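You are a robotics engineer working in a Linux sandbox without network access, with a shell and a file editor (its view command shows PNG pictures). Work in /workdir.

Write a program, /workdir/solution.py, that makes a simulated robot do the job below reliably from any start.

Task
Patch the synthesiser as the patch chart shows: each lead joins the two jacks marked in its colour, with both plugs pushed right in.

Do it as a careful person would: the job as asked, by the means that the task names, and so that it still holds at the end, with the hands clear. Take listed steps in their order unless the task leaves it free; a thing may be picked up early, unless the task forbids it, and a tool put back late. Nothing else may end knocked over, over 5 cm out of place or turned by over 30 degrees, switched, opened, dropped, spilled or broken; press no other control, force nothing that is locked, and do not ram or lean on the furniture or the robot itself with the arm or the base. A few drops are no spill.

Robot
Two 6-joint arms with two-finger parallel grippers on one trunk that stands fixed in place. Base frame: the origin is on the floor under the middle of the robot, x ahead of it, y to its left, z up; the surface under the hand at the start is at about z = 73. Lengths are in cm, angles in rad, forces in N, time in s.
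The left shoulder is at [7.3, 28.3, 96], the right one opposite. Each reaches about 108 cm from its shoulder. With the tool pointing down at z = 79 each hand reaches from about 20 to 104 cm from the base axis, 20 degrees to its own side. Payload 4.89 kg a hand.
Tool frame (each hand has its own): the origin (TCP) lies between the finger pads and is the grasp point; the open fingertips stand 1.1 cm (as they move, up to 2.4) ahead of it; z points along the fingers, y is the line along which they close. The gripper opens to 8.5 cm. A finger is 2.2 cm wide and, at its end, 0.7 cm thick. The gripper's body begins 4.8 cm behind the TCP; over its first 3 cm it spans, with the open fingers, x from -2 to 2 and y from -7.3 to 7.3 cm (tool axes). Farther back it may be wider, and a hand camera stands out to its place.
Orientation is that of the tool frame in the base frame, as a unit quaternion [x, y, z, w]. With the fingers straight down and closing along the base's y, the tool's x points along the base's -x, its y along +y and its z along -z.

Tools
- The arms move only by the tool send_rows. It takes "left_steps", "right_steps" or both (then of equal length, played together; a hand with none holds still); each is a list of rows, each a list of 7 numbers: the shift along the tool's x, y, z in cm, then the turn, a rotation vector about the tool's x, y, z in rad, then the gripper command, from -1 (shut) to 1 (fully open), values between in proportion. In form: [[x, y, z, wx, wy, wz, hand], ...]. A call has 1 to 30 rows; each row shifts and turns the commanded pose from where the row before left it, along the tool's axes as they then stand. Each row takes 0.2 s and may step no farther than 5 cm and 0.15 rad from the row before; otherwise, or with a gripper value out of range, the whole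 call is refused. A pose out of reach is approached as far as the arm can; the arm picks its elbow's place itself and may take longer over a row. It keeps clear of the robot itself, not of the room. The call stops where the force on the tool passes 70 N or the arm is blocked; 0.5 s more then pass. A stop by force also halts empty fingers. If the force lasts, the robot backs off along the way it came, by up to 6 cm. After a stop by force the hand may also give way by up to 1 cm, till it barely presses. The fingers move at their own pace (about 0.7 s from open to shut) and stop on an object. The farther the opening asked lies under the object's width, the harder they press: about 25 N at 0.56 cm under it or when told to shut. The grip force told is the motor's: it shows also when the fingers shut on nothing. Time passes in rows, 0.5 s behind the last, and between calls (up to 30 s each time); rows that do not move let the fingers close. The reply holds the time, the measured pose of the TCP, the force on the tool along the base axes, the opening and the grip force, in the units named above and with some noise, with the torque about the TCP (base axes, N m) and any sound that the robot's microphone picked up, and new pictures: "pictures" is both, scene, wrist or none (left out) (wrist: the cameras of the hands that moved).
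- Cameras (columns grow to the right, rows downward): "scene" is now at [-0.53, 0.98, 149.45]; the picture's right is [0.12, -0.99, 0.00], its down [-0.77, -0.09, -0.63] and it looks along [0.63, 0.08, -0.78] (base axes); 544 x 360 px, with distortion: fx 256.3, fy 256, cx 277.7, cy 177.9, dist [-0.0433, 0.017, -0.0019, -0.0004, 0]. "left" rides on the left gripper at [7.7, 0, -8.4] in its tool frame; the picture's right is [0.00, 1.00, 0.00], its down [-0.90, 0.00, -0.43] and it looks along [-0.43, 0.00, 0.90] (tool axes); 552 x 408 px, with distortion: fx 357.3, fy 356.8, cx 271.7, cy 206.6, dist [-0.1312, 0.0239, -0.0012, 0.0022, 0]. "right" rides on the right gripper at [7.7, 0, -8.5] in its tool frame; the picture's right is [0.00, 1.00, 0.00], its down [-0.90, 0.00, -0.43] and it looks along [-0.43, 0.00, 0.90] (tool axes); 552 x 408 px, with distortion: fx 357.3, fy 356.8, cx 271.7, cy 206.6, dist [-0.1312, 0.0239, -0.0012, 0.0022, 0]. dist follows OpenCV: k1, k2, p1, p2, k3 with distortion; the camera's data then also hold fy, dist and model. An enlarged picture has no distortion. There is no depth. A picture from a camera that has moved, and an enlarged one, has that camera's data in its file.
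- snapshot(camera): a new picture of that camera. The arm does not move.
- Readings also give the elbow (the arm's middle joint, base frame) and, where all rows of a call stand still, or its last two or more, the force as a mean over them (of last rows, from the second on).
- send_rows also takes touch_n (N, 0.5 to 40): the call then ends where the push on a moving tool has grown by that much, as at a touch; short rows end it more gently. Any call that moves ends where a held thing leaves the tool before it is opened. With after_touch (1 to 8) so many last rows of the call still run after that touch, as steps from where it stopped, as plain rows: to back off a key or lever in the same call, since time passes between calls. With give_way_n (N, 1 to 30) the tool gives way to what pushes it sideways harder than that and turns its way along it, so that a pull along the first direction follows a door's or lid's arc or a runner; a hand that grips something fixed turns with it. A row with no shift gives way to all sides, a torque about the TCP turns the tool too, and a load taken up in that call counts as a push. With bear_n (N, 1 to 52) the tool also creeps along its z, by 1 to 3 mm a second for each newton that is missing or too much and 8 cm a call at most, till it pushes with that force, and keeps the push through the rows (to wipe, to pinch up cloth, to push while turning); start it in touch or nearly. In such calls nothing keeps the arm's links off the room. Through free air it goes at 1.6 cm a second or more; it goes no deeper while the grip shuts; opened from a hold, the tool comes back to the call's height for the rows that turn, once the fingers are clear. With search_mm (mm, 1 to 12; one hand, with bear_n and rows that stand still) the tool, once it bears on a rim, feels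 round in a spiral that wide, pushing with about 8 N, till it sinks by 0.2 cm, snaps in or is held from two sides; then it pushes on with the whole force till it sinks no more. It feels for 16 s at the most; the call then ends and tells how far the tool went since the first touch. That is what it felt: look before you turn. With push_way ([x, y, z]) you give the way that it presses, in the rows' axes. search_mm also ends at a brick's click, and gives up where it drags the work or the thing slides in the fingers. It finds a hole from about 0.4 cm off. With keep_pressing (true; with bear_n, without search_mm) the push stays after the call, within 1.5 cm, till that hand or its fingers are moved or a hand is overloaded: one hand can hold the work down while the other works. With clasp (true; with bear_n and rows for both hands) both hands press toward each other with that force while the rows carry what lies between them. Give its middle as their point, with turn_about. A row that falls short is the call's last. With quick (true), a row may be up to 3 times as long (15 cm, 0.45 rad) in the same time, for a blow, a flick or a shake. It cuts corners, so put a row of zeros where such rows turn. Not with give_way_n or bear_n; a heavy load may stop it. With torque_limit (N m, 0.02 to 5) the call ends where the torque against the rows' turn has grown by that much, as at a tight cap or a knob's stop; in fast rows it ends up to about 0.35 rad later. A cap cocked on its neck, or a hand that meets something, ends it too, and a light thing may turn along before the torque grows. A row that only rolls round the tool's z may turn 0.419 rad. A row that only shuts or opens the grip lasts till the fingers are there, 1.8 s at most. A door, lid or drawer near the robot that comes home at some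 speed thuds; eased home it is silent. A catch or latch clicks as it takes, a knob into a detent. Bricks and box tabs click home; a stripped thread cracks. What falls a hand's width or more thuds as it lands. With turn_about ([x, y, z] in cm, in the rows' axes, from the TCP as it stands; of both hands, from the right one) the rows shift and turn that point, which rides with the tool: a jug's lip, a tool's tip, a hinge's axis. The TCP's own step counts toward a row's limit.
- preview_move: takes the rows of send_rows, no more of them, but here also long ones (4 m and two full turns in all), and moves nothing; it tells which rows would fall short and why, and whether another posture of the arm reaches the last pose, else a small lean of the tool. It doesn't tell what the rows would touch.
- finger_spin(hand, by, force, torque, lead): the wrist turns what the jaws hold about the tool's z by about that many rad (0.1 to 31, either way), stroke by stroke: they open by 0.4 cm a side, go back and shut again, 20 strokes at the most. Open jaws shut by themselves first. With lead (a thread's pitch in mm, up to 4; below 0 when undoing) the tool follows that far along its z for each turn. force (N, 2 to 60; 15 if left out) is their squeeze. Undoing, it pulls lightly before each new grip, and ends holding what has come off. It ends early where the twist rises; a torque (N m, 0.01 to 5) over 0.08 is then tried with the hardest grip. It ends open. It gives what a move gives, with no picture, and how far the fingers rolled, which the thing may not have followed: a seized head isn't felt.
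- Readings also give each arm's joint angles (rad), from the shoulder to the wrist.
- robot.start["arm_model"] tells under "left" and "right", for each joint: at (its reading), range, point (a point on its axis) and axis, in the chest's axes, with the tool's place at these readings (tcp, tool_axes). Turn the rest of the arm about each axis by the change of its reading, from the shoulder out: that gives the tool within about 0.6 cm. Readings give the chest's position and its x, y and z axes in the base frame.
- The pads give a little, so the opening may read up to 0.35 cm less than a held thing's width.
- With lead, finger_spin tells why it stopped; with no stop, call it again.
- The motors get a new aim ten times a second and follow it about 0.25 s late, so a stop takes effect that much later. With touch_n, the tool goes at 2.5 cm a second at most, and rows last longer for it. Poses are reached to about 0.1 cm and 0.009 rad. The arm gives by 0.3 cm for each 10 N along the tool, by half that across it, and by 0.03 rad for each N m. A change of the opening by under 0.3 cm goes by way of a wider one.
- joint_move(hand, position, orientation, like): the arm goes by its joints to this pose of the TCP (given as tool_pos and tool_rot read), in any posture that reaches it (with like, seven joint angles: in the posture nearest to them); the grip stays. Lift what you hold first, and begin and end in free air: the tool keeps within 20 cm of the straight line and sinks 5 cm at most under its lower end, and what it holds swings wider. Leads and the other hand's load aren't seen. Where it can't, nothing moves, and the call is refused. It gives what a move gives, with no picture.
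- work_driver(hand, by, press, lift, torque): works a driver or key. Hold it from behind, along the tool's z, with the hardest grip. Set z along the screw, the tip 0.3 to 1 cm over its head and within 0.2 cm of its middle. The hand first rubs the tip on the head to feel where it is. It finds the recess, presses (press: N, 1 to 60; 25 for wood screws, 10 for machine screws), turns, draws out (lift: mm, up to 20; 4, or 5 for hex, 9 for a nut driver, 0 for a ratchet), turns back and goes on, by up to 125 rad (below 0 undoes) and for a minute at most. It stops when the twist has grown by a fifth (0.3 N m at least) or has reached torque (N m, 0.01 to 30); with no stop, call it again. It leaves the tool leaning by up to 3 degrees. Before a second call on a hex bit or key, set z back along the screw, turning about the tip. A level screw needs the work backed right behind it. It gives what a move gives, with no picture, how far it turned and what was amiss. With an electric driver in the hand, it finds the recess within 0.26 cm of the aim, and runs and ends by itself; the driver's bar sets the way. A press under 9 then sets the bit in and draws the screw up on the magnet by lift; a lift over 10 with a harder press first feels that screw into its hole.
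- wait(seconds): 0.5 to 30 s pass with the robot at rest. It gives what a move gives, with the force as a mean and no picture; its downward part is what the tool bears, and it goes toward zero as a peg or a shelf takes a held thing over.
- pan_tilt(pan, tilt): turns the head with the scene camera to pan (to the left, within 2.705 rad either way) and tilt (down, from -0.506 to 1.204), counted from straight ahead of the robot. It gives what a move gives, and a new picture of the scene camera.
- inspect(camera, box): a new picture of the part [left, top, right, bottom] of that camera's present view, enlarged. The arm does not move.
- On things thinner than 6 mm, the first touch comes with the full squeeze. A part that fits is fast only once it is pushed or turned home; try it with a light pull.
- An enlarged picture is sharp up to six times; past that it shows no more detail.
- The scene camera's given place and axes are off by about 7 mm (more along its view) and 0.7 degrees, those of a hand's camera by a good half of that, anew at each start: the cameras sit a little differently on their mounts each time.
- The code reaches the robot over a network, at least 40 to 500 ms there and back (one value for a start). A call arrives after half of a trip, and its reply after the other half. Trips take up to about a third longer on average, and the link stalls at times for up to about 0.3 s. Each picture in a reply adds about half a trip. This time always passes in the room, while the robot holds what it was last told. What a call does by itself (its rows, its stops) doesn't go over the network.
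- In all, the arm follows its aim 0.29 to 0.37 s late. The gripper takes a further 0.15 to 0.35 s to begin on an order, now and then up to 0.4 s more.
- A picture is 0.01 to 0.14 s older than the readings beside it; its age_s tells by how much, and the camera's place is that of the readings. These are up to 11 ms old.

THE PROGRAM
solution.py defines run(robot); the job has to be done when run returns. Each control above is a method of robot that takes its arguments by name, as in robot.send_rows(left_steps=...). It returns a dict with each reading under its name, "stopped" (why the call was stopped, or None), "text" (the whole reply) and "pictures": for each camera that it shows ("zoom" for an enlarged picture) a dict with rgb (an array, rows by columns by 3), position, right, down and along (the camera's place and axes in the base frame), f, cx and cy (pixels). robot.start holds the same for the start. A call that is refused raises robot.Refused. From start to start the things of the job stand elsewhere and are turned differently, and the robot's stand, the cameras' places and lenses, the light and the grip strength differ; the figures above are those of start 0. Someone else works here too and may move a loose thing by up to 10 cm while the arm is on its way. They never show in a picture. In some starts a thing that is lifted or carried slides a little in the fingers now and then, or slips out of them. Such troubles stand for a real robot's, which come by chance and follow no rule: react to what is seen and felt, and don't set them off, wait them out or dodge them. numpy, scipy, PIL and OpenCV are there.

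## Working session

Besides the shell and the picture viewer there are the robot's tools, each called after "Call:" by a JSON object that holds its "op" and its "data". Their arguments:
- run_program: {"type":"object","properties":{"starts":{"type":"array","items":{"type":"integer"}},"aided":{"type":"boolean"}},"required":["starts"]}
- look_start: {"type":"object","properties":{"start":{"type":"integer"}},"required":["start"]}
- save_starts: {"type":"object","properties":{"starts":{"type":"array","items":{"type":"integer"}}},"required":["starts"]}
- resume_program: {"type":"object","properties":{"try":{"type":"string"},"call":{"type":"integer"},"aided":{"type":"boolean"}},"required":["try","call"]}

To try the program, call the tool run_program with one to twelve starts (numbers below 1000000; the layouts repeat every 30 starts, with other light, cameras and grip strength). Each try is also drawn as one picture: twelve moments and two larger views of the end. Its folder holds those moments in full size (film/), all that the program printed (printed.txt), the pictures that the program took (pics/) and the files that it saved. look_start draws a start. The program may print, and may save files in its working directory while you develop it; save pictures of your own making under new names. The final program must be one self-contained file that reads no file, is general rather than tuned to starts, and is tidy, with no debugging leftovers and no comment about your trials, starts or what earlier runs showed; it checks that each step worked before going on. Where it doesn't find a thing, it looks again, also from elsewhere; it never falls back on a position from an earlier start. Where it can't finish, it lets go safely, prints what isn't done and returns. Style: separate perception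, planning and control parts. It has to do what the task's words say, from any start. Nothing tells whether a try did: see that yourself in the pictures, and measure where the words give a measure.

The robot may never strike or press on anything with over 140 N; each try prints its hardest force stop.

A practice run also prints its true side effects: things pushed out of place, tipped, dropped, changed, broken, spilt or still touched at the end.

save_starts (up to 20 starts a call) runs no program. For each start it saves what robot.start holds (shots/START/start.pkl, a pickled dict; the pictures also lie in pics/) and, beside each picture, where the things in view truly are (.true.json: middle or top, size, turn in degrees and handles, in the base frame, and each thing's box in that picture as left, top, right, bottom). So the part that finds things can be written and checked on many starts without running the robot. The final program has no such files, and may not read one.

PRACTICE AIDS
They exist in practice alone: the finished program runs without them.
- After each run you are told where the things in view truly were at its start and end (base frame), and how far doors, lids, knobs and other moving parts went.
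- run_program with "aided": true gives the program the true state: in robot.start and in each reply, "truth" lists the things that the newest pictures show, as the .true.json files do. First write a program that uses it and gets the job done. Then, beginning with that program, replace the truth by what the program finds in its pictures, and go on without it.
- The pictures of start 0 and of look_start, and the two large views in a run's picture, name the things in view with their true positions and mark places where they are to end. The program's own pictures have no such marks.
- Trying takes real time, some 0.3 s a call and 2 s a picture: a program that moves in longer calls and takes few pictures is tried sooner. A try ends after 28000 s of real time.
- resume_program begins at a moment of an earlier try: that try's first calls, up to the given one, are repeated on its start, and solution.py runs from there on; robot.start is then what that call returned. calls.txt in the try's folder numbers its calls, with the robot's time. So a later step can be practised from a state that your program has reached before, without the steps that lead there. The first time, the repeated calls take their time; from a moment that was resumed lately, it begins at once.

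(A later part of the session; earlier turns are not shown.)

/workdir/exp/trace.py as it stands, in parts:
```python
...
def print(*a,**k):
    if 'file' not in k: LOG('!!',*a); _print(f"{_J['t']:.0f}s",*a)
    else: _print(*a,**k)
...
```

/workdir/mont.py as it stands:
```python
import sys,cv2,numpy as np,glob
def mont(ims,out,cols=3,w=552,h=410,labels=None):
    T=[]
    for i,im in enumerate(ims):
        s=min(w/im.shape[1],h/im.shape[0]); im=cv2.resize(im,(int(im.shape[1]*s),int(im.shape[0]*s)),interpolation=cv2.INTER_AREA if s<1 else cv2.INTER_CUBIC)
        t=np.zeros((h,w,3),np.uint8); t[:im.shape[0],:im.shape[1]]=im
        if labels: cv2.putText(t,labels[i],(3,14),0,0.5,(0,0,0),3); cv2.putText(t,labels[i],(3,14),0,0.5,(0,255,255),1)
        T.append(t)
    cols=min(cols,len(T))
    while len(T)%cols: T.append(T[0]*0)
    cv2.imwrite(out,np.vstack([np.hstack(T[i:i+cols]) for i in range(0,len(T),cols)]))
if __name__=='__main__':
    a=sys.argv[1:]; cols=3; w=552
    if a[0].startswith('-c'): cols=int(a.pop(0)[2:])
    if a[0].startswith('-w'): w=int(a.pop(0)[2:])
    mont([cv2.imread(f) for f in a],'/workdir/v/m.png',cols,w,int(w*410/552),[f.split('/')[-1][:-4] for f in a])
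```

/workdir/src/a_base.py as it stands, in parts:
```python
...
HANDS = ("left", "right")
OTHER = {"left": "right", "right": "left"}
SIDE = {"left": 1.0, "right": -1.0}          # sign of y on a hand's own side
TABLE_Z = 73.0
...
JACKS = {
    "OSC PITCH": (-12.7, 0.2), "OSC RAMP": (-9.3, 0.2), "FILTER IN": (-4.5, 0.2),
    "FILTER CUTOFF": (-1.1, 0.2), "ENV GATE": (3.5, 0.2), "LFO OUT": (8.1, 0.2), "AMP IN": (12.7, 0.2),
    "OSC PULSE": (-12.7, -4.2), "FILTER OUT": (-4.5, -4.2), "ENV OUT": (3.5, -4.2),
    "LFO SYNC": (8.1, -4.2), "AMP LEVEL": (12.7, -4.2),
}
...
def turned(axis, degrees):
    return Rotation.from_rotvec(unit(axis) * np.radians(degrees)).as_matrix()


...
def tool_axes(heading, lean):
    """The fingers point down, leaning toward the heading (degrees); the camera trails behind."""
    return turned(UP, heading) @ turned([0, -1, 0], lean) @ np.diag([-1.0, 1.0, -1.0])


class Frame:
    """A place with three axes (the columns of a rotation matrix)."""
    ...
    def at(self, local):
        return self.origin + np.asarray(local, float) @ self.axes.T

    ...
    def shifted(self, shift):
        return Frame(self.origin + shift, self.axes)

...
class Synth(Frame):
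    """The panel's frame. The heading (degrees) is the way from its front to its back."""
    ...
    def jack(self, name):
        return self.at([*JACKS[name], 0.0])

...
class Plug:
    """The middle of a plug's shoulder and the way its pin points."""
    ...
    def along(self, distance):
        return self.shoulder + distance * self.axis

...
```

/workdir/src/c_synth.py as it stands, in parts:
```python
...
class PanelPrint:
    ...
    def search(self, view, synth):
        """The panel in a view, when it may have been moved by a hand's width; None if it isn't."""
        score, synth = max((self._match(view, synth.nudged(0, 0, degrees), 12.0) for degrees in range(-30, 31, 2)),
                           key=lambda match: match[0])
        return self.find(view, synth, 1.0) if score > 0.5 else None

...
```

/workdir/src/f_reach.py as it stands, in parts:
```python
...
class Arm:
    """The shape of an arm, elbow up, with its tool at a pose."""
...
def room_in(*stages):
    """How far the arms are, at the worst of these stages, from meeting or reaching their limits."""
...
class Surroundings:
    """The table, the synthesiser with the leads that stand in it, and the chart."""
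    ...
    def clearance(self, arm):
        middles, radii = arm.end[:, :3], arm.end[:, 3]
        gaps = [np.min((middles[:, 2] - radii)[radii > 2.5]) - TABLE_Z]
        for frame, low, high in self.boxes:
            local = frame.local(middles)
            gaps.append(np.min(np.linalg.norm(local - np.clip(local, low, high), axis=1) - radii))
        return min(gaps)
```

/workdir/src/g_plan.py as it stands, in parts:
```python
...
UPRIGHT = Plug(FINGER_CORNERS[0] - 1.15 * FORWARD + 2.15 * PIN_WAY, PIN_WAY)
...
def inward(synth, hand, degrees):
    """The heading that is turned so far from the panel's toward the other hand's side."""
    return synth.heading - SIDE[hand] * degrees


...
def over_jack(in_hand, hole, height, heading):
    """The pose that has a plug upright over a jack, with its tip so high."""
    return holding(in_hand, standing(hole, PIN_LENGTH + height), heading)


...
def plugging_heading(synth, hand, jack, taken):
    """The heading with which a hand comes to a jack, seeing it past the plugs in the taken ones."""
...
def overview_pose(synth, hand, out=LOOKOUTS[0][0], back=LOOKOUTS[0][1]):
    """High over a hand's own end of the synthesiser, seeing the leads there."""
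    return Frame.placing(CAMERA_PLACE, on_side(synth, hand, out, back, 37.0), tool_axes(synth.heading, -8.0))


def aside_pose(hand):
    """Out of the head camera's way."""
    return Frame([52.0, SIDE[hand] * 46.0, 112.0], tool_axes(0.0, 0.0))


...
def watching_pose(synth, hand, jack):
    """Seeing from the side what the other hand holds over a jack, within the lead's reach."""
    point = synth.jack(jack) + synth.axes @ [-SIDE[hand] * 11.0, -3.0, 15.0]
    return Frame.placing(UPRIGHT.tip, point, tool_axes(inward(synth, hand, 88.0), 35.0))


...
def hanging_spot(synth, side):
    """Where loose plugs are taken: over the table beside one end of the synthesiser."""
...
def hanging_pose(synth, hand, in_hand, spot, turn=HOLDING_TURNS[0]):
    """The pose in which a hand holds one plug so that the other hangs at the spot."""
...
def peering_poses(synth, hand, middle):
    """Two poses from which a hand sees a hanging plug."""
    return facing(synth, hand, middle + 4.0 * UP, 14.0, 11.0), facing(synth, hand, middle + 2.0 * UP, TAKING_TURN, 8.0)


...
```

```bash
cd /workdir && for p in "43 purple" "45 blue" "50 green"; do set -- $p; echo == $p; grep -B3 "fit plug_height 1 $2" runs/025_start$1/trace.txt | grep "push_home [0-9]\|fit plug_height 1 $2" | cut -c1-190; done; echo; grep -h "fit held_plug" runs/02[45]_*/trace.txt | python3 -c "
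import sys,re,numpy as np
R=[]
for l in sys.stdin:
    m=re.search(r'moved \[(.*?)\] ag (\S+) (\S+) err \[(.*?)\] tilt (\S+)/(\S+)',l)
    mv=np.array(m[1].split(),float); e=np.array(m[4].split(),float)
    R.append((np.linalg.norm(e[:2]),float(m[2]),float(m[3]),np.linalg.norm(mv),float(m[5]),float(m[6])))
R=np.array(R); np.set_printoptions(precision=3,suppress=True)
print(len(R)); print(R[np.argsort(-R[:,0])][:14]); print(R[np.argsort(R[:,2])][:14]); print(np.percentile(R,[50,90,99],axis=0))"; ls runs/024_start5/pics | head -20; cat dev.py
```

```text
== 43 purple
[207  367.2]    push_home 8 R [65.68, -2.77, 81.05] F[-1.2, -2.0, 7.3] g1.01  heard: snap
[208  367.2] fit plug_height 1 purple [66.96 -2.49 77.86] [-0. -0. -1.] moved [ 0.   -0.   -0.27] ag 0.995 err [-0.04  0.02 -0.14] tilt 0.4/0
[220  395.0]    push_home 6 L [60.96, 13.66, 81.4] F[-4.6, 2.6, 15.3] g0.96 
[221  395.0] fit plug_height 1 purple [61.94 13.53 78.4 ] [ 0.01 -0.   -1.  ] moved [0.01 0.01 0.27] ag 0.995 err [-0.17  0.03 -0.  ] tilt 0.5/5
[225  401.7]    push_home 6 L [60.59, 13.72, 80.5] F[-2.7, -2.2, 7.5] g1.0  heard: snap
[226  401.7] fit plug_height 1 purple [61.92 13.58 77.99] [-0.01  0.03 -1.  ] moved [ 0.01  0.03 -0.13] ag 0.993 err [ 0.03  0.05 -0.11] tilt 1.5/0
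[385  685.3] fit plug_height 1 purple [66.88 -2.42 77.95] [ 0.02 -0.01 -1.  ] moved [ 0.02  0.02 -0.18] ag 0.997 err [-0.04 -0.   -0.05] tilt 1.2/0
[386  685.3] fit plug_height 1 purple [61.91 13.62 78.06] [ 0.02 -0.   -1.  ] moved [ 0.    0.01 -0.07] ag 0.996 err [-0.01  0.02 -0.04] tilt 1.0/0
== 45 blue
[313  609.3]    push_home 5 L [76.38, -6.23, 81.07] F[-4.1, 1.1, 8.5] g0.95 
[314  609.3] fit plug_height 1 blue [77.68 -6.66 78.06] [-0.    0.02 -1.  ] moved [ 0.01 -0.01 -0.15] ag 0.993 err [-0.01 -0.08  0.06] tilt 0.9/1
[326  630.5]    push_home 8 R [71.49, -11.03, 81.07] F[3.1, 0.2, 6.9] g1.0  heard: snap
[327  630.5] fit plug_height 1 blue [ 72.78 -10.94  77.91] [-0.    0.03 -1.  ] moved [ 0.01 -0.06 -0.3 ] ag 0.992 err [-0.11 -0.07 -0.19] tilt 1.6/1
[408  776.7] fit plug_height 1 blue [77.61 -6.59 78.05] [ 0.01 -0.02 -1.  ] moved [ 0.03  0.03 -0.15] ag 0.987 err [0.   0.03 0.05] tilt 1.2/0
[409  776.7] fit plug_height 1 blue [ 72.86 -10.85  78.1 ] [ 0.02 -0.01 -1.  ] moved [ 0.   -0.01 -0.11] ag 0.993 err [-0.07 -0.04 -0.  ] tilt 1.4/1
== 50 green
[147  271.4]    push_home 8 L [56.55, 14.15, 81.11] F[2.3, 2.4, 9.3] g0.99  heard: snap
[148  271.4] fit plug_height 1 green [57.77 13.91 77.85] [-0.01 -0.01 -1.  ] moved [ 0.01  0.01 -0.31] ag 0.994 err [ 0.08  0.01 -0.15] tilt 0.6/1
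[162  293.9]    push_home 8 R [55.84, -7.12, 80.81] F[3.1, -1.5, 11.8] g1.0  heard: snap
[163  293.9] fit plug_height 1 green [57.17 -6.91 77.95] [-0.01  0.   -1.  ] moved [ 0.01 -0.02 -0.2 ] ag 0.995 err [-0.02 -0.01 -0.05] tilt 0.7/1
[390  710.6] fit plug_height 1 green [57.7  14.06 78.01] [ 0.04 -0.01 -1.  ] moved [ 0.01  0.01 -0.15] ag 0.995 err [0.05 0.07 0.01] tilt 2.6/0
[391  710.6] fit plug_height 1 green [56.9  -6.72 78.08] [ 0.01 -0.01 -1.  ] moved [ 0.02  0.02 -0.08] ag 0.961 err [-0.01  0.09 -0.02] tilt 0.9/0

206
[[ 0.951  0.995  0.896  0.965  3.     1.   ]
 [ 0.81   0.991  0.814  0.841  7.9    0.   ]
 [ 0.35   0.99   0.979  0.26   6.6    0.   ]
 [ 0.292  0.993  0.969  0.235  6.5    0.   ]
 [ 0.252  0.984  0.969  0.136  3.2    1.   ]
 [ 0.226  0.991  0.979  0.194  7.3    0.   ]
 [ 0.214  0.992  0.985  0.276  3.8    2.   ]
 [ 0.21   0.989  0.985  0.182  1.2    0.   ]
 [ 0.197  0.984  0.916  0.13   3.2    1.   ]
 [ 0.191  0.989  0.937  0.255  6.7    2.   ]
 [ 0.187  0.996  0.983  0.294  1.2    1.   ]
 [ 0.181  0.992  0.997  2.482 30.7   30.   ]
 [ 0.18   0.991  0.964  0.153  6.     0.   ]
 [ 0.172  0.992  0.978  0.142  1.6    1.   ]]
[[0.143 0.989 0.675 0.252 1.7   4.   ]
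 [0.092 0.987 0.809 0.233 1.4   0.   ]
 [0.81  0.991 0.814 0.841 7.9   0.   ]
 [0.13  0.99  0.822 0.227 1.1   0.   ]
 [0.028 0.993 0.829 0.119 3.9   5.   ]
 [0.153 0.983 0.829 0.177 2.2   1.   ]
 [0.03  0.987 0.834 0.055 1.3   1.   ]
 [0.05  0.988 0.834 0.135 2.4   1.   ]
 [0.146 0.989 0.849 0.244 1.5   1.   ]
 [0.134 0.989 0.851 0.132 2.7   0.   ]
 [0.067 0.983 0.855 0.095 1.5   1.   ]
 [0.128 0.985 0.857 0.059 0.4   1.   ]
 [0.106 0.994 0.857 0.153 1.7   0.   ]
 [0.114 0.987 0.858 0.075 1.6   0.   ]]
[[0.089 0.99  0.982 0.137 1.5   1.   ]
 [0.15  0.994 0.99  0.347 3.3   2.   ]
 [0.347 0.996 0.994 0.892 7.87  5.   ]]
import glob,json,pickle,cv2,numpy as np,time,sys
for f in sorted(glob.glob('/workdir/src/*.py')): exec(compile(open(f).read(),f,'exec'))
from mont import mont
def start(s): return pickle.load(open(f'/workdir/shots/{s}/start.pkl','rb'))
def truth(s):
    T={}
    for c in ['scene','left','right']:
        for t in json.load(open(f'/workdir/shots/{s}/pics/000_{c}.true.json'))['things']: T[(t['name'],tuple(t['centre']))]=t
    return list(T.values())
def pic(f):
    p=json.load(open(f[:-4]+'.json')); p['rgb']=cv2.imread(f)[:,:,::-1].copy(); return p
np.set_printoptions(precision=2,suppress=True,linewidth=160)
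def survey(s,run='013'):
    D=pickle.load(open(f'/workdir/runs/{run}_start{s}/views.pkl','rb'))
    o,h,err=pickle.load(open(f'/workdir/runs/{run}_start{s}/cal.pkl','rb')); sy=Synth(o[0],o[1],h,o[2])
    W={h:table_colour(View(D['near',h]),sy) for h in HANDS}; W['scene']=table_colour(View(D['scene']),sy); err['scene']=np.zeros(6)
    V={k:View(p,err[c],W[c]) for k,p in D.items() for c in [k[1] if isinstance(k,tuple) else 'scene']}
    return sy,V
import re
def replay(run):
    """pictures of a traced run with callers, calibrated"""
    R=f'/workdir/runs/{run}'
    pics=[f for f in sorted(glob.glob(R+'/pics/*.png'),key=lambda f:int(f.split('/')[-1].split('_')[0])) if '/000_' not in f]; k=0; L=[]
    for l in open(R+'/trace.txt'):
        m=re.search(r"(\w+) (snapshot|inspect) \{'camera': '(\w+)'",l) or re.search(r"(\w+) (pan_tilt)()",l)
        if m: L.append(dict(f=pics[k],by=m[1],cam=m[3] or 'scene',after=[])); k+=1
        elif L: L[-1]['after'].append(l.rstrip())
        m=re.search(r'< survey \[([^\]]*)\] (\S+)',l)
        if m: o=[float(x) for x in m[1].split()]; sy=Synth(o[0],o[1],float(m[2]))
    S=[(e['cam'],View(pic(e['f'])),None) for e in L if e['by']=='survey'][:6]
    W={c:table_colour(v,sy) for c,v,_ in S[:2]}
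    sy,err,miss=adjust([(c,v,find_jacks(v,sy,1.0)) for c,v,_ in S],sy)
    st=start(int(run.split('start')[1])%30); mount={}
    for h in HANDS:
        v=View(pic(R+f'/pics/000_{h}.png')); T=Frame(st[h+'_tool_pos'],Rotation.from_quat(st[h+'_tool_rot']).as_matrix())
        mount[h]=Frame(v.camera.local(T.origin),v.camera.axes.T@T.axes)
    def view(e): return View(pic(e['f']),err[e['cam']],W[e['cam']])
    def tool(e):
        c=View(pic(e['f'])).camera; m=mount[e['cam']]; return Frame(c.at(m.origin),c.axes@m.axes)
    return L,sy,view,tool
def draw(v,p,col=(255,255,0)):
    im=np.ascontiguousarray(v.rgb[:,:,::-1]); a=unit(np.cross(p.axis,p.middle-v.camera.origin))
    for s in (-1,1):
        P=[p.along(t)+s*r*a for t,r in ((1.4,0),(1.25,.175),(0,.175),(0,.48),(-2.6,.48),(-2.6,.38),(-3.6,.26))]
        cv2.polylines(im,[(v.pixel(P)*16).astype(np.int32)],False,col,1,cv2.LINE_AA,4)
    return imls: cannot access 'runs/024_start5/pics': No such file or directory
```

```bash
cd /workdir && cat > t18.py <<'E'
import sys,re,glob,numpy as np
np.set_printoptions(precision=3,suppress=True,linewidth=160)
A=lambda s:np.array(s.replace(',',' ').split(),float)
exec(open('src/a_base.py').read())
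R=[]
for f in sorted(sum((glob.glob(f'runs/{r}_*/trace.txt') for r in sys.argv[1:]),[])):
    cur=None
    for l in open(f):
        m=re.search(r'track True \S+ \[(.*?)\] (\S+)',l)
        if m: o=A(m[1]); sy=Synth(o[0],o[1],float(m[2]),o[2])
        m=re.search(r'> measure (\w+) (\w+) (.*)',l)
        if m: cur=dict(f=f,c=m[1],h=m[2],j=m[3].strip(),search=0)
        m=re.search(r'fit held_plug 2 \w+ \[(.*?)\] \[(.*?)\] moved \[(.*?)\] ag (\S+) (\S+) err \[(.*?)\] tilt (\S+)/(\S+)',l)
        if m and cur: cur.update(p=Plug(A(m[1]),A(m[2])),mv=A(m[3]),ag=float(m[5]),err=A(m[6]),tt=float(m[8]))
        m=re.search(r'< measure .* hole \[(.*?)\]',l)
        if m and cur: cur['hole']=sy.at([*(np.array(JACKS[cur['j']])+A(m[1])),0]); cur['nom']=sy.jack(cur['j'])
        if '!! search' in l and cur: cur['search']=1
        m=re.search(r'fit plug_height 1 \w+ \[(.*?)\] \[(.*?)\] .* err \[(.*?)\] tilt \S+/(\S+)',l)
        if m and cur and 'hole' in cur:
            q=Plug(A(m[1]),A(m[2])); ht=q.along(-1.1)-A(m[3]); p=cur['p']; ct=p.along(-1.1)-cur['err']
            if cur['tt']<=2 and float(m[4])<=3:
                he=cur['hole']-ht; ne=cur['nom']-ht
                R.append([cur['h']=='left',cur['search'],*(p.tip-ct-he)[:2],*(p.middle-cur['mv']-ct-he)[:2],*he[:2],*ne[:2],*(p.middle-ct-he)[:2],cur['ag']])
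            cur=None
R=np.array(R); print(len(R)); print('left search | fit-tip xy | prior xy | hole xy | nominal xy | fit-middle xy')
for h in (0,1):
    for s in (0,1):
        S=R[(R[:,0]==h)&(R[:,1]==s)]; print(len(S),S.mean(0)); print('   ',S.std(0))
print(R.mean(0));print(R.std(0)); print(np.abs(R).max(0))
E
python3 t18.py 024 025
```

```text
187
left search | fit-tip xy | prior xy | hole xy | nominal xy | fit-middle xy
69 [ 0.     0.     0.001 -0.056 -0.047 -0.021  0.014  0.021 -0.007 -0.007  0.018 -0.029  0.98 ]
    [0.    0.    0.074 0.066 0.107 0.086 0.073 0.068 0.069 0.071 0.063 0.048 0.011]
24 [ 0.     1.    -0.035 -0.058 -0.079 -0.034  0.038  0.038  0.023  0.    -0.004 -0.029  0.977]
    [0.    0.    0.133 0.08  0.158 0.099 0.073 0.079 0.057 0.089 0.083 0.054 0.014]
25 [ 1.     0.     0.019  0.037 -0.102  0.014  0.043 -0.003  0.007 -0.017 -0.028  0.017  0.963]
    [0.    0.    0.127 0.065 0.136 0.093 0.05  0.069 0.049 0.082 0.058 0.05  0.048]
69 [ 1.     1.    -0.111  0.06  -0.114  0.05   0.073 -0.035  0.04  -0.047 -0.107  0.029  0.953]
    [0.    0.    0.157 0.092 0.115 0.091 0.068 0.08  0.061 0.085 0.096 0.065 0.053]
[ 0.503  0.497 -0.043 -0.001 -0.083  0.008  0.043 -0.001  0.016 -0.022 -0.037 -0.002  0.968]
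[0.5   0.5   0.136 0.096 0.125 0.097 0.073 0.079 0.066 0.083 0.096 0.062 0.04 ]
[1.    1.    0.432 0.254 0.489 0.236 0.254 0.238 0.228 0.289 0.35  0.176 0.995]
```

```bash
cd /workdir && cat dry.py; cat ed.py
```

```text
from dev import *
import dev
import inspect, collections, multiprocessing as mp
class Fake:
    Refused=ValueError
    def __init__(s,st):
        s.start=st; s.P={h:Frame(st[h+'_tool_pos'],Rotation.from_quat(st[h+'_tool_rot']).as_matrix()) for h in HANDS}; s.g={h:8.5 for h in HANDS}; s.log=collections.defaultdict(lambda:99); s.job=None; s.t=0; s.notes=[]
    def rep(s):
        r={'stopped':None}
        for h in HANDS: r.update({h+'_tool_pos':s.P[h].origin,h+'_tool_rot':Rotation.from_matrix(s.P[h].axes).as_quat(),h+'_finger_gap':s.g[h]})
        return r
    def wait(s,seconds): return s.rep()
    def send_rows(s,**k):
        st=[x.function for x in inspect.stack(0)[1:7] if x.function not in('_send','move','set_opening','settle')]; who=st[0]
        n=max(len(k.get(h+'_steps',[])) for h in HANDS); s.t+=0.2*n+1
        for i in range(n):
            for h in HANDS:
                if h+'_steps' in k:
                    r=k[h+'_steps'][i]; p=s.P[h]; assert np.linalg.norm(r[:3])<=5 and np.linalg.norm(r[3:6])<=0.15,(who,r)
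                    s.P[h]=Frame(p.at(r[:3]),p.axes@Rotation.from_rotvec(r[3:6]).as_matrix()); s.g[h]=(r[6]+1)/2*8.5 or (1.2 if 'cheek' in who or (s.g[h]==1.2) else 0.96)
            if i%2==0 or i==n-1:
                rm=room_in(s.P); s.log[who]=min(s.log[who],rm)
                if rm<1.5 and len(sys.argv)>2: sys.stdout.write(f"{who} {i}/{n} {rm:.1f} "+str([(s.P[h].origin.round(),s.P[h].axes[:,2].round(1),round(Arm(h,s.P[h]).room,1)) for h in HANDS]).replace('array','').replace('np.float64','')+'\n')
                J=s.job
                if J.seated and who not in('plug_in','enter','push_home','leave_plug','grip_cheek','leave_cheek','set_down'):
                    S=Surroundings(J.synth,J.bench.chart,True)
                    for h in HANDS:
                        A=Arm(h,s.P[h],s.g[h])
                        if J.arms.holds_barrel(h) and h in J.in_hand: A.end=np.vstack([A.end,[*s.P[h].at(J.in_hand[h].tip),0.2]])
                        s.log['clear '+who]=min(s.log['clear '+who],S.clearance(A)+3)
                if len(J.holders())==2 and all(J.arms.holds_barrel(h) and h in J.in_hand for h in HANDS):
                    d=np.linalg.norm(np.subtract(*[s.P[h].at(J.in_hand[h].along(-4)) for h in HANDS])); s.log['slack '+who]=min(s.log['slack '+who],28-d+3)
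        return s.rep()
def one(s,tilt=0):
    sy=Synth(*pickle.load(open('synths.pkl','rb'))[s]); F=Fake(start(s)); J=Job(F); F.job=J; B=J.bench; rng=np.random.default_rng(s)
    B.synth=sy; B.chart=Frame(sy.at([0,42.3,11.45]),sy.axes@turned([1,0,0],60))
    T=truth(s)
    def plugs(view,c,*a):
        L=[t for t in T if t['name']==c+' patch lead'][0]; out=[]
        for t in T:
            if t['name']==c+' patch plug':
                k=np.array(L['corners']); ax=level(t['centre']-k[np.argmin(np.linalg.norm(k-t['centre'],axis=1))]); p=Plug(np.r_[t['centre'][:2],73.48]+1.1*ax,ax)
                if not np.all(np.abs(sy.local(p.middle)[:2])<CASE_HALF) and not any(np.linalg.norm(q.shoulder-p.shoulder)<1 for q in out): out.append(p)
        return out
    def entries(view,c,sy):
        k=np.array([t for t in T if t['name']==c+' patch lead'][0]['corners']); P=sy.local(np.linspace(k[0],k[2],50)); return P[np.all(np.abs(P[:,:2])<CASE_HALF,1)]
    vars(dev).update(lying_plugs=plugs,entries_under=entries)
    class NV:
        def coloured(s,but): return 0
        def resample(s,a,b): return np.zeros(3),0
    B.patch={'red':['OSC RAMP','FILTER IN'],'green':['OSC PITCH','LFO OUT'],'purple':['ENV GATE','OSC PULSE'],'blue':['FILTER CUTOFF','ENV OUT'],'yellow':['AMP IN','FILTER OUT']}
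    def sv():
        B.step_aside()
        for f in (overview_pose,front_pose,end_pose): J.arms.move({h:f(sy,h) for h in HANDS})
    B.survey=sv; B.track=lambda *a:0
    def vt(c):
        B.stand_by(); h='left' if c in('red','yellow') else 'right'
        yield NV(),np.r_[on_side(sy,h,21,2,0)[:2],TABLE_Z+BARREL_RADIUS]
    B.views_of_table=vt; B._shows_in=lambda *a:True
    def rg(c,g): F.notes.append(f'{c[0]}:{g.hand[0]}{g.lift:.0f}'); return g
    J.refine_grasp=rg
    def see(c,h):
        J.arms.opening[h]=8.5
        H=OTHER[h]; mid=J.spot
        for p in peering_poses(sy,h,mid): J.arms.move({h:p})
        ax=turned(UP,rng.uniform(0,360))@turned([1,0,0],rng.uniform(0.5,1)*tilt)@-UP
        return Plug(mid+4.2*UP+5.5*ax,ax)
    J.see_loose_plug=see; J.measure=lambda c,h,j:sy.jack(j); J.height_in=lambda *a:0.0
    out=[]
    vars(dev)["print"]=lambda *a:out.append(a[0])
    J.run(); del vars(dev)["print"]
    spots=[sy.local(hanging_spot(sy,h))[1].round() for h in HANDS]
    return f"{s:2d} x{sy.origin[0]:.0f} t{F.t:.0f} spots {spots[0]:.0f} {spots[1]:.0f} {' '.join(F.notes)} | "+', '.join(f'{k} {v:.1f}' for k,v in F.log.items() if v<3)+' | '+'; '.join(f'{n}x {m}' for m,n in collections.Counter(out).items())
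if __name__=='__main__':
    tilt=float(sys.argv[1]); ss=[int(x) for x in sys.argv[2:]] or range(30)
    with mp.Pool(2) as P:
        for r in P.starmap(one,[(s,tilt) for s in ss]): print(r)
class Ed:
    def __init__(s,f): s.p='/workdir/src/'+f; s.s=open(s.p).read()
    def R(s,a,b):
        assert s.s.count(a)==1,(s.s.count(a),a); s.s=s.s.replace(a,b); return s
    def B(s,a,b,new):
        i=s.s.index(a); j=s.s.index(b,i) if b else len(s.s); s.s=s.s[:i]+new+s.s[j:]; return s
    def __enter__(s): return s
    def __exit__(s,*e):
        if e[0] is None: open(s.p,'w').write(s.s)
```

```bash
cd /workdir && cat src/c_synth.py
```

```text
# ======================================================================================
# Perception: the synthesiser
# ======================================================================================

def find_case(view):
    """Rough place of the synthesiser in a view from the head: a pale panel with dark knobs
    between two dark cheeks, over a dark front. None if there is no such thing."""
    step = 0.4
    shape = grid(19.5, 12.5, step)
    u, v = np.abs(shape[..., 0]), shape[..., 1]
    model = np.zeros(u.shape, np.float32)
    model[(u < CASE_HALF[0]) & (v < CASE_HALF[1]) & (v > -CASE_HALF[1] - 3.0)] = -0.8
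    model[(u < PANEL_HALF[0]) & (v < -PANEL_HALF[1]) & (v > -PANEL_HALF[1] - 3.0)] = -1.2
    model[(u < PANEL_HALF[0]) & (np.abs(v) < PANEL_HALF[1])] = 0.1
    for knob in KNOB_PLACES:
        model[np.hypot(shape[..., 0] - knob[0], (v - knob[1] - 0.6) / 1.4) < 0.9] = -1.5
    model, brightness, best = blur(model, 0.8), view.brightness(), (0.6, None)
    area = grid(60.0, 50.0, step)
    for heading in np.arange(-45.0, 45.1, 2.5):
        trial = Synth(65.0, 0.0, heading)
        plan, _ = view.resample(brightness, trial.at(area))
        place, score = peak(cv2.matchTemplate(plan, model, cv2.TM_CCOEFF_NORMED))
        if score > best[0]:
            best = score, trial.nudged(*(area[0, 0, :2] - shape[0, 0, :2] + place * step), 0.0)
    return best[1]


def table_colour(view, synth):
    """The colour of the grey table around the synthesiser."""
    area = grid(26.0, 14.0, 0.5, -CASE_HEIGHT)
    colours, shown = view.resample(view.rgb, synth.at(area))
    colours = colours[shown & np.any(np.abs(area[..., :2]) > CASE_HALF + 3.5, -1)].astype(float)
    pale = colours.min(1) >= 0.7 * np.percentile(colours.min(1), 90)
    return np.median(colours[pale], 0)


def jack_likeness(view, synth, points, step):
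    """How much each point of a grid on the panel looks like a jack: a dark hole in a grey ring."""
    radius = np.linalg.norm(grid(0.8, 0.8, step)[..., :2], axis=-1)
    model = blur(np.where(radius < 0.2, -1.0, np.where(radius < 0.52, -0.45, 0.0)).astype(np.float32), 0.06 / step)
    plan, shown = view.resample(view.rgb.astype(np.float32).mean(2), synth.at(points))
    border = len(model) // 2
    scores = cv2.matchTemplate(cv2.copyMakeBorder(plan, *[border] * 4, cv2.BORDER_REPLICATE), model,
                               cv2.TM_CCOEFF_NORMED)
    return scores * cv2.erode(shown.astype(np.uint8), np.ones(model.shape, np.uint8))


def find_hole(view, synth, place):
    """The middle of a free jack near this place on the panel; None if none is seen."""
    step, inner = 0.03, slice(28, -28)
    patch = grid(1.3, 1.3, step) + [*place, 0.0]
    where, score = peak(jack_likeness(view, synth, patch, step)[inner, inner])
    return synth.at(patch[inner, inner][0, 0] + [*(where * step), 0.0]) if score > 0.8 else None


def find_jacks(view, synth, reach):
    """The jacks' pixels in a view, by their number, when the panel is within reach of its guess."""
    step = 0.08
    area = grid(14.0 + reach, 5.5 + reach, step)
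    likeness = np.maximum(jack_likeness(view, synth, area, step), 0) ** 3
    slack = cv2.dilate(likeness, np.ones((5, 5), np.uint8))
    shifts, best = grid(reach, reach, step)[..., :2], (-1.0, None)
    for degrees in np.arange(-3.0, 3.1, 0.75):
        places = (JACK_PLACES @ turned(UP, degrees).T)[:, :2]
        total = sum(sample(slack, (place + shifts - area[0, 0, :2]) / step) for place in places)
        where, score = peak(blur(total, 1.5))
        if score > best[0]:
            best = score, places + shifts[0, 0] + where * step
    holes = [find_hole(view, synth, place) for place in best[1]]
    return {number: view.pixel(hole) for number, hole in enumerate(holes) if hole is not None}


def adjust(sightings, synth):
    """The panel's place and each camera's mount error, from (camera, view, jack pixels)."""
    cameras = sorted({camera for camera, _, _ in sightings})
    spread = np.concatenate([np.repeat([0.8, 0.015] if camera == "scene" else [0.4, 0.008], 3) for camera in cameras])

    def unpack(x):
        return Synth(*x[:4]), dict(zip(cameras, x[4:].reshape(-1, 6)))

    def misses(x):
        panel, errors = unpack(x)
        pixel_misses = [View(view.picture, errors[camera]).pixel(panel.at(JACK_PLACES[list(jacks)]))
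                        - list(jacks.values()) for camera, view, jacks in sightings]
        return np.r_[np.concatenate(pixel_misses).ravel() / 0.15, x[4:] / spread, (x[3] - synth.origin[2]) / 0.3]

    start = np.r_[synth.origin[:2], synth.heading, synth.origin[2], np.zeros(len(spread))]
    fit = least_squares(misses, start, loss="soft_l1", f_scale=2.0, x_scale="jac")
    return (*unpack(fit.x), 0.15 * np.median(np.abs(fit.fun[:-len(spread) - 1])))




class PanelPrint:
    """What is printed on the panel, learnt from views of it, to find the panel again by."""

    STEP, HALF = 0.1, (15.5, 7.0)

    def __init__(self, views, synth):
        area = grid(*self.HALF, self.STEP)
        plans = [self._ink(view, synth, area) for view in views]
        seen = sum(clear for _, clear in plans)
        self.known = ((seen > 0) & (area[..., 1] < KNOB_PLACES[0, 1] - 1.5)).astype(np.float32)
        self.ink = sum(ink for ink, _ in plans) / np.maximum(seen, 1) * self.known

    @staticmethod
    def _ink(view, synth, area):
        """The print as seen from above, and where neither a lead nor a finger hides it."""
        plan, shown = view.resample(view.brightness(), synth.at(area))
        coloured, _ = view.resample(view.coloured(), synth.at(area))
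        paper = cv2.morphologyEx(plan, cv2.MORPH_CLOSE, np.ones((13, 13), np.uint8))
        clear = shown & (coloured < 0.3) & (paper > np.log(0.6 * view.white.mean()))
        clear = cv2.erode(clear.astype(np.float32), np.ones((7, 7), np.uint8))
        ink = np.clip(paper - plan, 0.0, 0.7) * clear
        return (blur(ink, 1.0) - blur(ink, 6.0)) * clear, clear

    def _match(self, view, synth, reach):
        ink, clear = self._ink(view, synth, grid(self.HALF[0] + reach, self.HALF[1] + reach, self.STEP))
        shared, ours, theirs = (cv2.matchTemplate(image, model, cv2.TM_CCORR) for image, model in
                                ((ink, self.ink), (clear, self.ink ** 2), (ink ** 2, self.known)))
        enough = ours > 0.12 * np.sum(self.ink ** 2)
        place, score = peak(enough * shared / np.sqrt(np.maximum(ours * theirs, 1e-6)))
        return score, synth.nudged(*(place * self.STEP - reach), 0.0)

    def search(self, view, synth):
        """The panel in a view, when it may have been moved by a hand's width; None if it isn't."""
        score, synth = max((self._match(view, synth.nudged(0, 0, degrees), 12.0) for degrees in range(-30, 31, 2)),
                           key=lambda match: match[0])
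        return self.find(view, synth, 1.0) if score > 0.5 else None

    def find(self, view, synth, reach):
        """The panel in a view, within reach of its guess and a few degrees; None if it isn't."""
        score, synth = max((self._match(view, synth.nudged(0, 0, degrees), reach) for degrees in range(-4, 5)),
                           key=lambda match: match[0])
        if score < 0.5:
            return None
        area = grid(*self.HALF, self.STEP)
        ink, clear = self._ink(view, synth, area)
        weight = clear * self.known
        gain = np.sum(ink * self.ink) / np.sum(weight * self.ink ** 2)

        def misses(x):
            back = ((area - [x[0], x[1], 0.0]) @ turned(UP, x[2]) - area[0, 0])[..., :2] / self.STEP
            model = map_coordinates(self.ink, back[weight > 0].T[::-1], output=float, order=1, mode="nearest")
            return gain * model - ink[weight > 0]

        return synth.nudged(*least_squares(misses, np.zeros(3), loss="soft_l1", f_scale=0.05, max_nfev=12).x)


# ======================================================================================
# Perception: the chart
# ======================================================================================

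def find_chart(view, synth):
    """The frame of the chart's diagram: where the layout of the jacks covers the most discs."""
    step = 0.3
    area = grid(55.0, 30.0, step, CHART_HEIGHT - CASE_HEIGHT) + [0.0, 40.0, 0.0]
    scale, coloured = view.pixels_per_cm(synth.at(area.mean((0, 1)))), view.coloured()
    discs = np.clip(blur(coloured, 0.5 * scale) - blur(coloured, 1.5 * scale), 0.0, 0.4)
    slope = turned([1, 0, 0], CHART_SLOPE)
    marks = CHART_SCALE * JACK_PLACES @ slope.T
    plans = {z: np.multiply(*view.resample(discs, synth.at(area + z * UP))) for z in set(marks[:, 2])}
    best = -1.0, None
    for degrees in np.arange(-24.0, 24.1, 2.0):
        total = sum(shifted(plans[z], shift[:2] / step) for shift, z in zip(marks @ turned(UP, degrees).T, marks[:, 2]))
        place, score = peak(blur(total, 1.0))
        if score > best[0]:
            best = score, Frame(synth.at(area[0, 0] + [*(place * step), 0.0]), synth.axes @ turned(UP, degrees) @ slope)
    return best[1]


def read_chart(view, chart):
    """The two jacks of each colour; None unless the whole diagram is seen and makes sense."""
    patch = {}
    for name, place in zip(JACKS, CHART_SCALE * JACK_PLACES):
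        paper, shown = view.resample(view.brightness(), chart.at(place + grid(1.8, 1.8, 0.2)))
        if not shown.all() or np.median(paper) < np.log(0.55 * view.white.mean()):
            return None
        for colour, likeness in view.likeness.items():
            if view.resample(likeness, chart.at(place + grid(0.4, 0.4, 0.2)))[0].mean() > 0.55:
                patch.setdefault(colour, []).append(name)
    return patch if patch and all(len(names) == 2 for names in patch.values()) else None
```

```bash
cd /workdir && cat > t19.py <<'E'
from dev import *
import collections
S=pickle.load(open('synths.pkl','rb'))
def path(a,b,n=7):
    sp=Rotation.from_matrix(a.axes.T@b.axes).as_rotvec()
    return [Frame(a.origin+(b.origin-a.origin)*t,a.axes@Rotation.from_rotvec(sp*t).as_matrix()) for t in np.linspace(0,1,n)]
R=collections.defaultdict(list)
for s in range(30):
    sy=Synth(*S[s]); chart=Frame(sy.at([0,42.3,11.45]),sy.axes@turned([1,0,0],60)); Su=Surroundings(sy,chart,True)
    for side in HANDS:
        spot=hanging_spot(sy,side)
        for h in HANDS:
            o=OTHER[h]; hang=hanging_pose(sy,h,UPRIGHT,spot); k='own' if h==side else 'cross'
            for name,c in [('ov21',overview_pose(sy,o)),('ov45',overview_pose(sy,o,45)),('ov50',overview_pose(sy,o,52,-5)),('aside',aside_pose(o)),('wide',Frame([50,SIDE[o]*62,108],tool_axes(0,0)))]:
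                R[k,'way',name].append(min(room_in({h:hang,o:p}) for a in peering_poses(sy,o,spot) for p in path(a,c)))
                for back in (20,-16):
                  for turn in (0,45):
                    lay=Frame([*(spot+back*sy.axes[:,1])[:2],TABLE_Z+6],tool_axes(inward(sy,h,turn),10))
                    R[k,'lay',name,back,turn].append(min(min(room_in({h:p,o:c}),Su.clearance(Arm(h,p))+2) for p in path(hang,lay)))
    for j in JACKS:
        for h in HANDS:
          if (h=='left')==(JACKS[j][0]<0) or j=='FILTER IN':
            hd=plugging_heading(sy,h,j,set()); p=over_jack(UPRIGHT,sy.jack(j),2,hd)
            for b in (0,6,-4):
                w=watching_pose(sy,OTHER[h],j).shifted(b*sy.axes[:,1]); R['watch',b].append(min(room_in({h:p,OTHER[h]:w}),Su.clearance(Arm(OTHER[h],w))+2))
for k,v in R.items(): print(k,np.percentile(v,[0,5,20,50]))
E
OMP_NUM_THREADS=1 python3 t19.py; grep -h "< survey" runs/02[45]*/trace.txt | sed 's/.*chart//' | tr '\n' ' '
```

```text
('own', 'way', 'ov21') [ 4.36  8.26  9.17 10.6 ]
('own', 'lay', 'ov21', 20, 0) [-2.96  3.83  7.66  9.03]
('own', 'lay', 'ov21', 20, 45) [-3.62  3.83  7.73  9.17]
('own', 'lay', 'ov21', -16, 0) [5.77 6.63 7.3  9.56]
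('own', 'lay', 'ov21', -16, 45) [6.45 7.39 8.09 9.76]
('own', 'way', 'ov45') [ 4.36  8.32  9.33 10.6 ]
('own', 'lay', 'ov45', 20, 0) [-2.96  3.83  7.62  9.03]
('own', 'lay', 'ov45', 20, 45) [-3.62  3.83  7.73  9.17]
('own', 'lay', 'ov45', -16, 0) [5.77 6.63 7.3  9.56]
('own', 'lay', 'ov45', -16, 45) [6.3  7.39 8.09 9.87]
('own', 'way', 'ov50') [-2.08  4.31  8.58 10.05]
('own', 'lay', 'ov50', 20, 0) [-2.96  2.68  5.85  9.03]
('own', 'lay', 'ov50', 20, 45) [-3.62  2.63  6.55  9.12]
('own', 'lay', 'ov50', -16, 0) [-2.08  5.5   7.3   9.49]
('own', 'lay', 'ov50', -16, 45) [-2.08  5.5   8.02  9.5 ]
('own', 'way', 'aside') [ 4.36  8.38  9.38 10.63]
('own', 'lay', 'aside', 20, 0) [-2.96  3.83  8.25  9.03]
('own', 'lay', 'aside', 20, 45) [-3.62  3.83  7.98  9.17]
('own', 'lay', 'aside', -16, 0) [5.77 6.63 7.3  9.56]
('own', 'lay', 'aside', -16, 45) [7.05 7.39 8.09 9.95]
('own', 'way', 'wide') [ 4.36  8.38  9.38 10.63]
('own', 'lay', 'wide', 20, 0) [-2.96  3.83  8.25  9.03]
('own', 'lay', 'wide', 20, 45) [-3.62  3.83  7.98  9.17]
('own', 'lay', 'wide', -16, 0) [5.77 6.63 7.3  9.56]
('own', 'lay', 'wide', -16, 45) [7.05 7.39 8.09 9.95]
('cross', 'way', 'ov21') [-7.71 -7.71 -6.21 -6.21]
('cross', 'lay', 'ov21', 20, 0) [-17.48 -15.52 -13.84  -9.36]
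('cross', 'lay', 'ov21', 20, 45) [-16.48 -15.01 -12.95  -8.45]
('cross', 'lay', 'ov21', -16, 0) [-9.58 -8.51 -8.33 -7.08]
('cross', 'lay', 'ov21', -16, 45) [-7.71 -7.71 -7.31 -6.01]
('cross', 'way', 'ov45') [2.99 4.15 5.45 7.11]
('cross', 'lay', 'ov45', 20, 0) [-17.48 -15.52 -13.84  -9.36]
('cross', 'lay', 'ov45', 20, 45) [-16.48 -15.01 -12.95  -8.45]
('cross', 'lay', 'ov45', -16, 0) [2.99 4.25 5.87 7.25]
('cross', 'lay', 'ov45', -16, 45) [2.99 3.43 5.8  7.25]
('cross', 'way', 'ov50') [-2.08  3.43  5.45  7.11]
('cross', 'lay', 'ov50', 20, 0) [-17.48 -15.52 -13.84  -9.36]
('cross', 'lay', 'ov50', 20, 45) [-16.48 -15.01 -12.95  -8.45]
('cross', 'lay', 'ov50', -16, 0) [-2.08  3.37  5.87  7.25]
('cross', 'lay', 'ov50', -16, 45) [-2.08  3.33  5.8   7.25]
('cross', 'way', 'aside') [2.93 4.14 5.45 7.11]
('cross', 'lay', 'aside', 20, 0) [-17.48 -15.52 -13.84  -9.36]
('cross', 'lay', 'aside', 20, 45) [-16.48 -15.01 -12.95  -8.45]
('cross', 'lay', 'aside', -16, 0) [2.99 4.24 5.85 7.25]
('cross', 'lay', 'aside', -16, 45) [2.99 3.43 5.8  7.25]
('cross', 'way', 'wide') [2.99 4.15 5.45 7.11]
('cross', 'lay', 'wide', 20, 0) [-17.48 -15.52 -13.84  -9.36]
('cross', 'lay', 'wide', 20, 45) [-16.48 -15.01 -12.95  -8.45]
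('cross', 'lay', 'wide', -16, 0) [2.99 4.25 5.87 7.25]
('cross', 'lay', 'wide', -16, 45) [2.99 3.43 5.8  7.25]
('watch', 0) [4.33 5.75 6.14 6.14]
('watch', 6) [4.9  6.08 6.14 6.14]
('watch', -4) [1.9  5.25 5.95 5.95]
 [12.97 42.53 11.47] 5  [14.53 41.02 11.48] 5  [ 0.79 41.66 11.44] 5  [-7.62 38.81 11.43] 5  [-5.32 36.65 11.44] 5  [ 0.09 42.28 11.43] 5  [12.46 36.34 11.47] 5  [-2.97 46.06 11.46] 5  [14.8  37.54 11.45] 5  [-8.43 37.12 11.42] 5  [ 6.68 44.47 11.39] 5  [14.57 37.66 11.46] 5  [-11.32  34.05  11.44] 5  [-7.91 39.57 11.47] 5  [ 7.45 33.21 11.39] 5  [ 3.86 37.68 11.52] 5  [-3.41 39.58 11.44] 5  [ 4.4  42.56 11.43] 5  [-8.58 39.98 11.51] 5  [ 3.18 38.04 11.48] 5 
```

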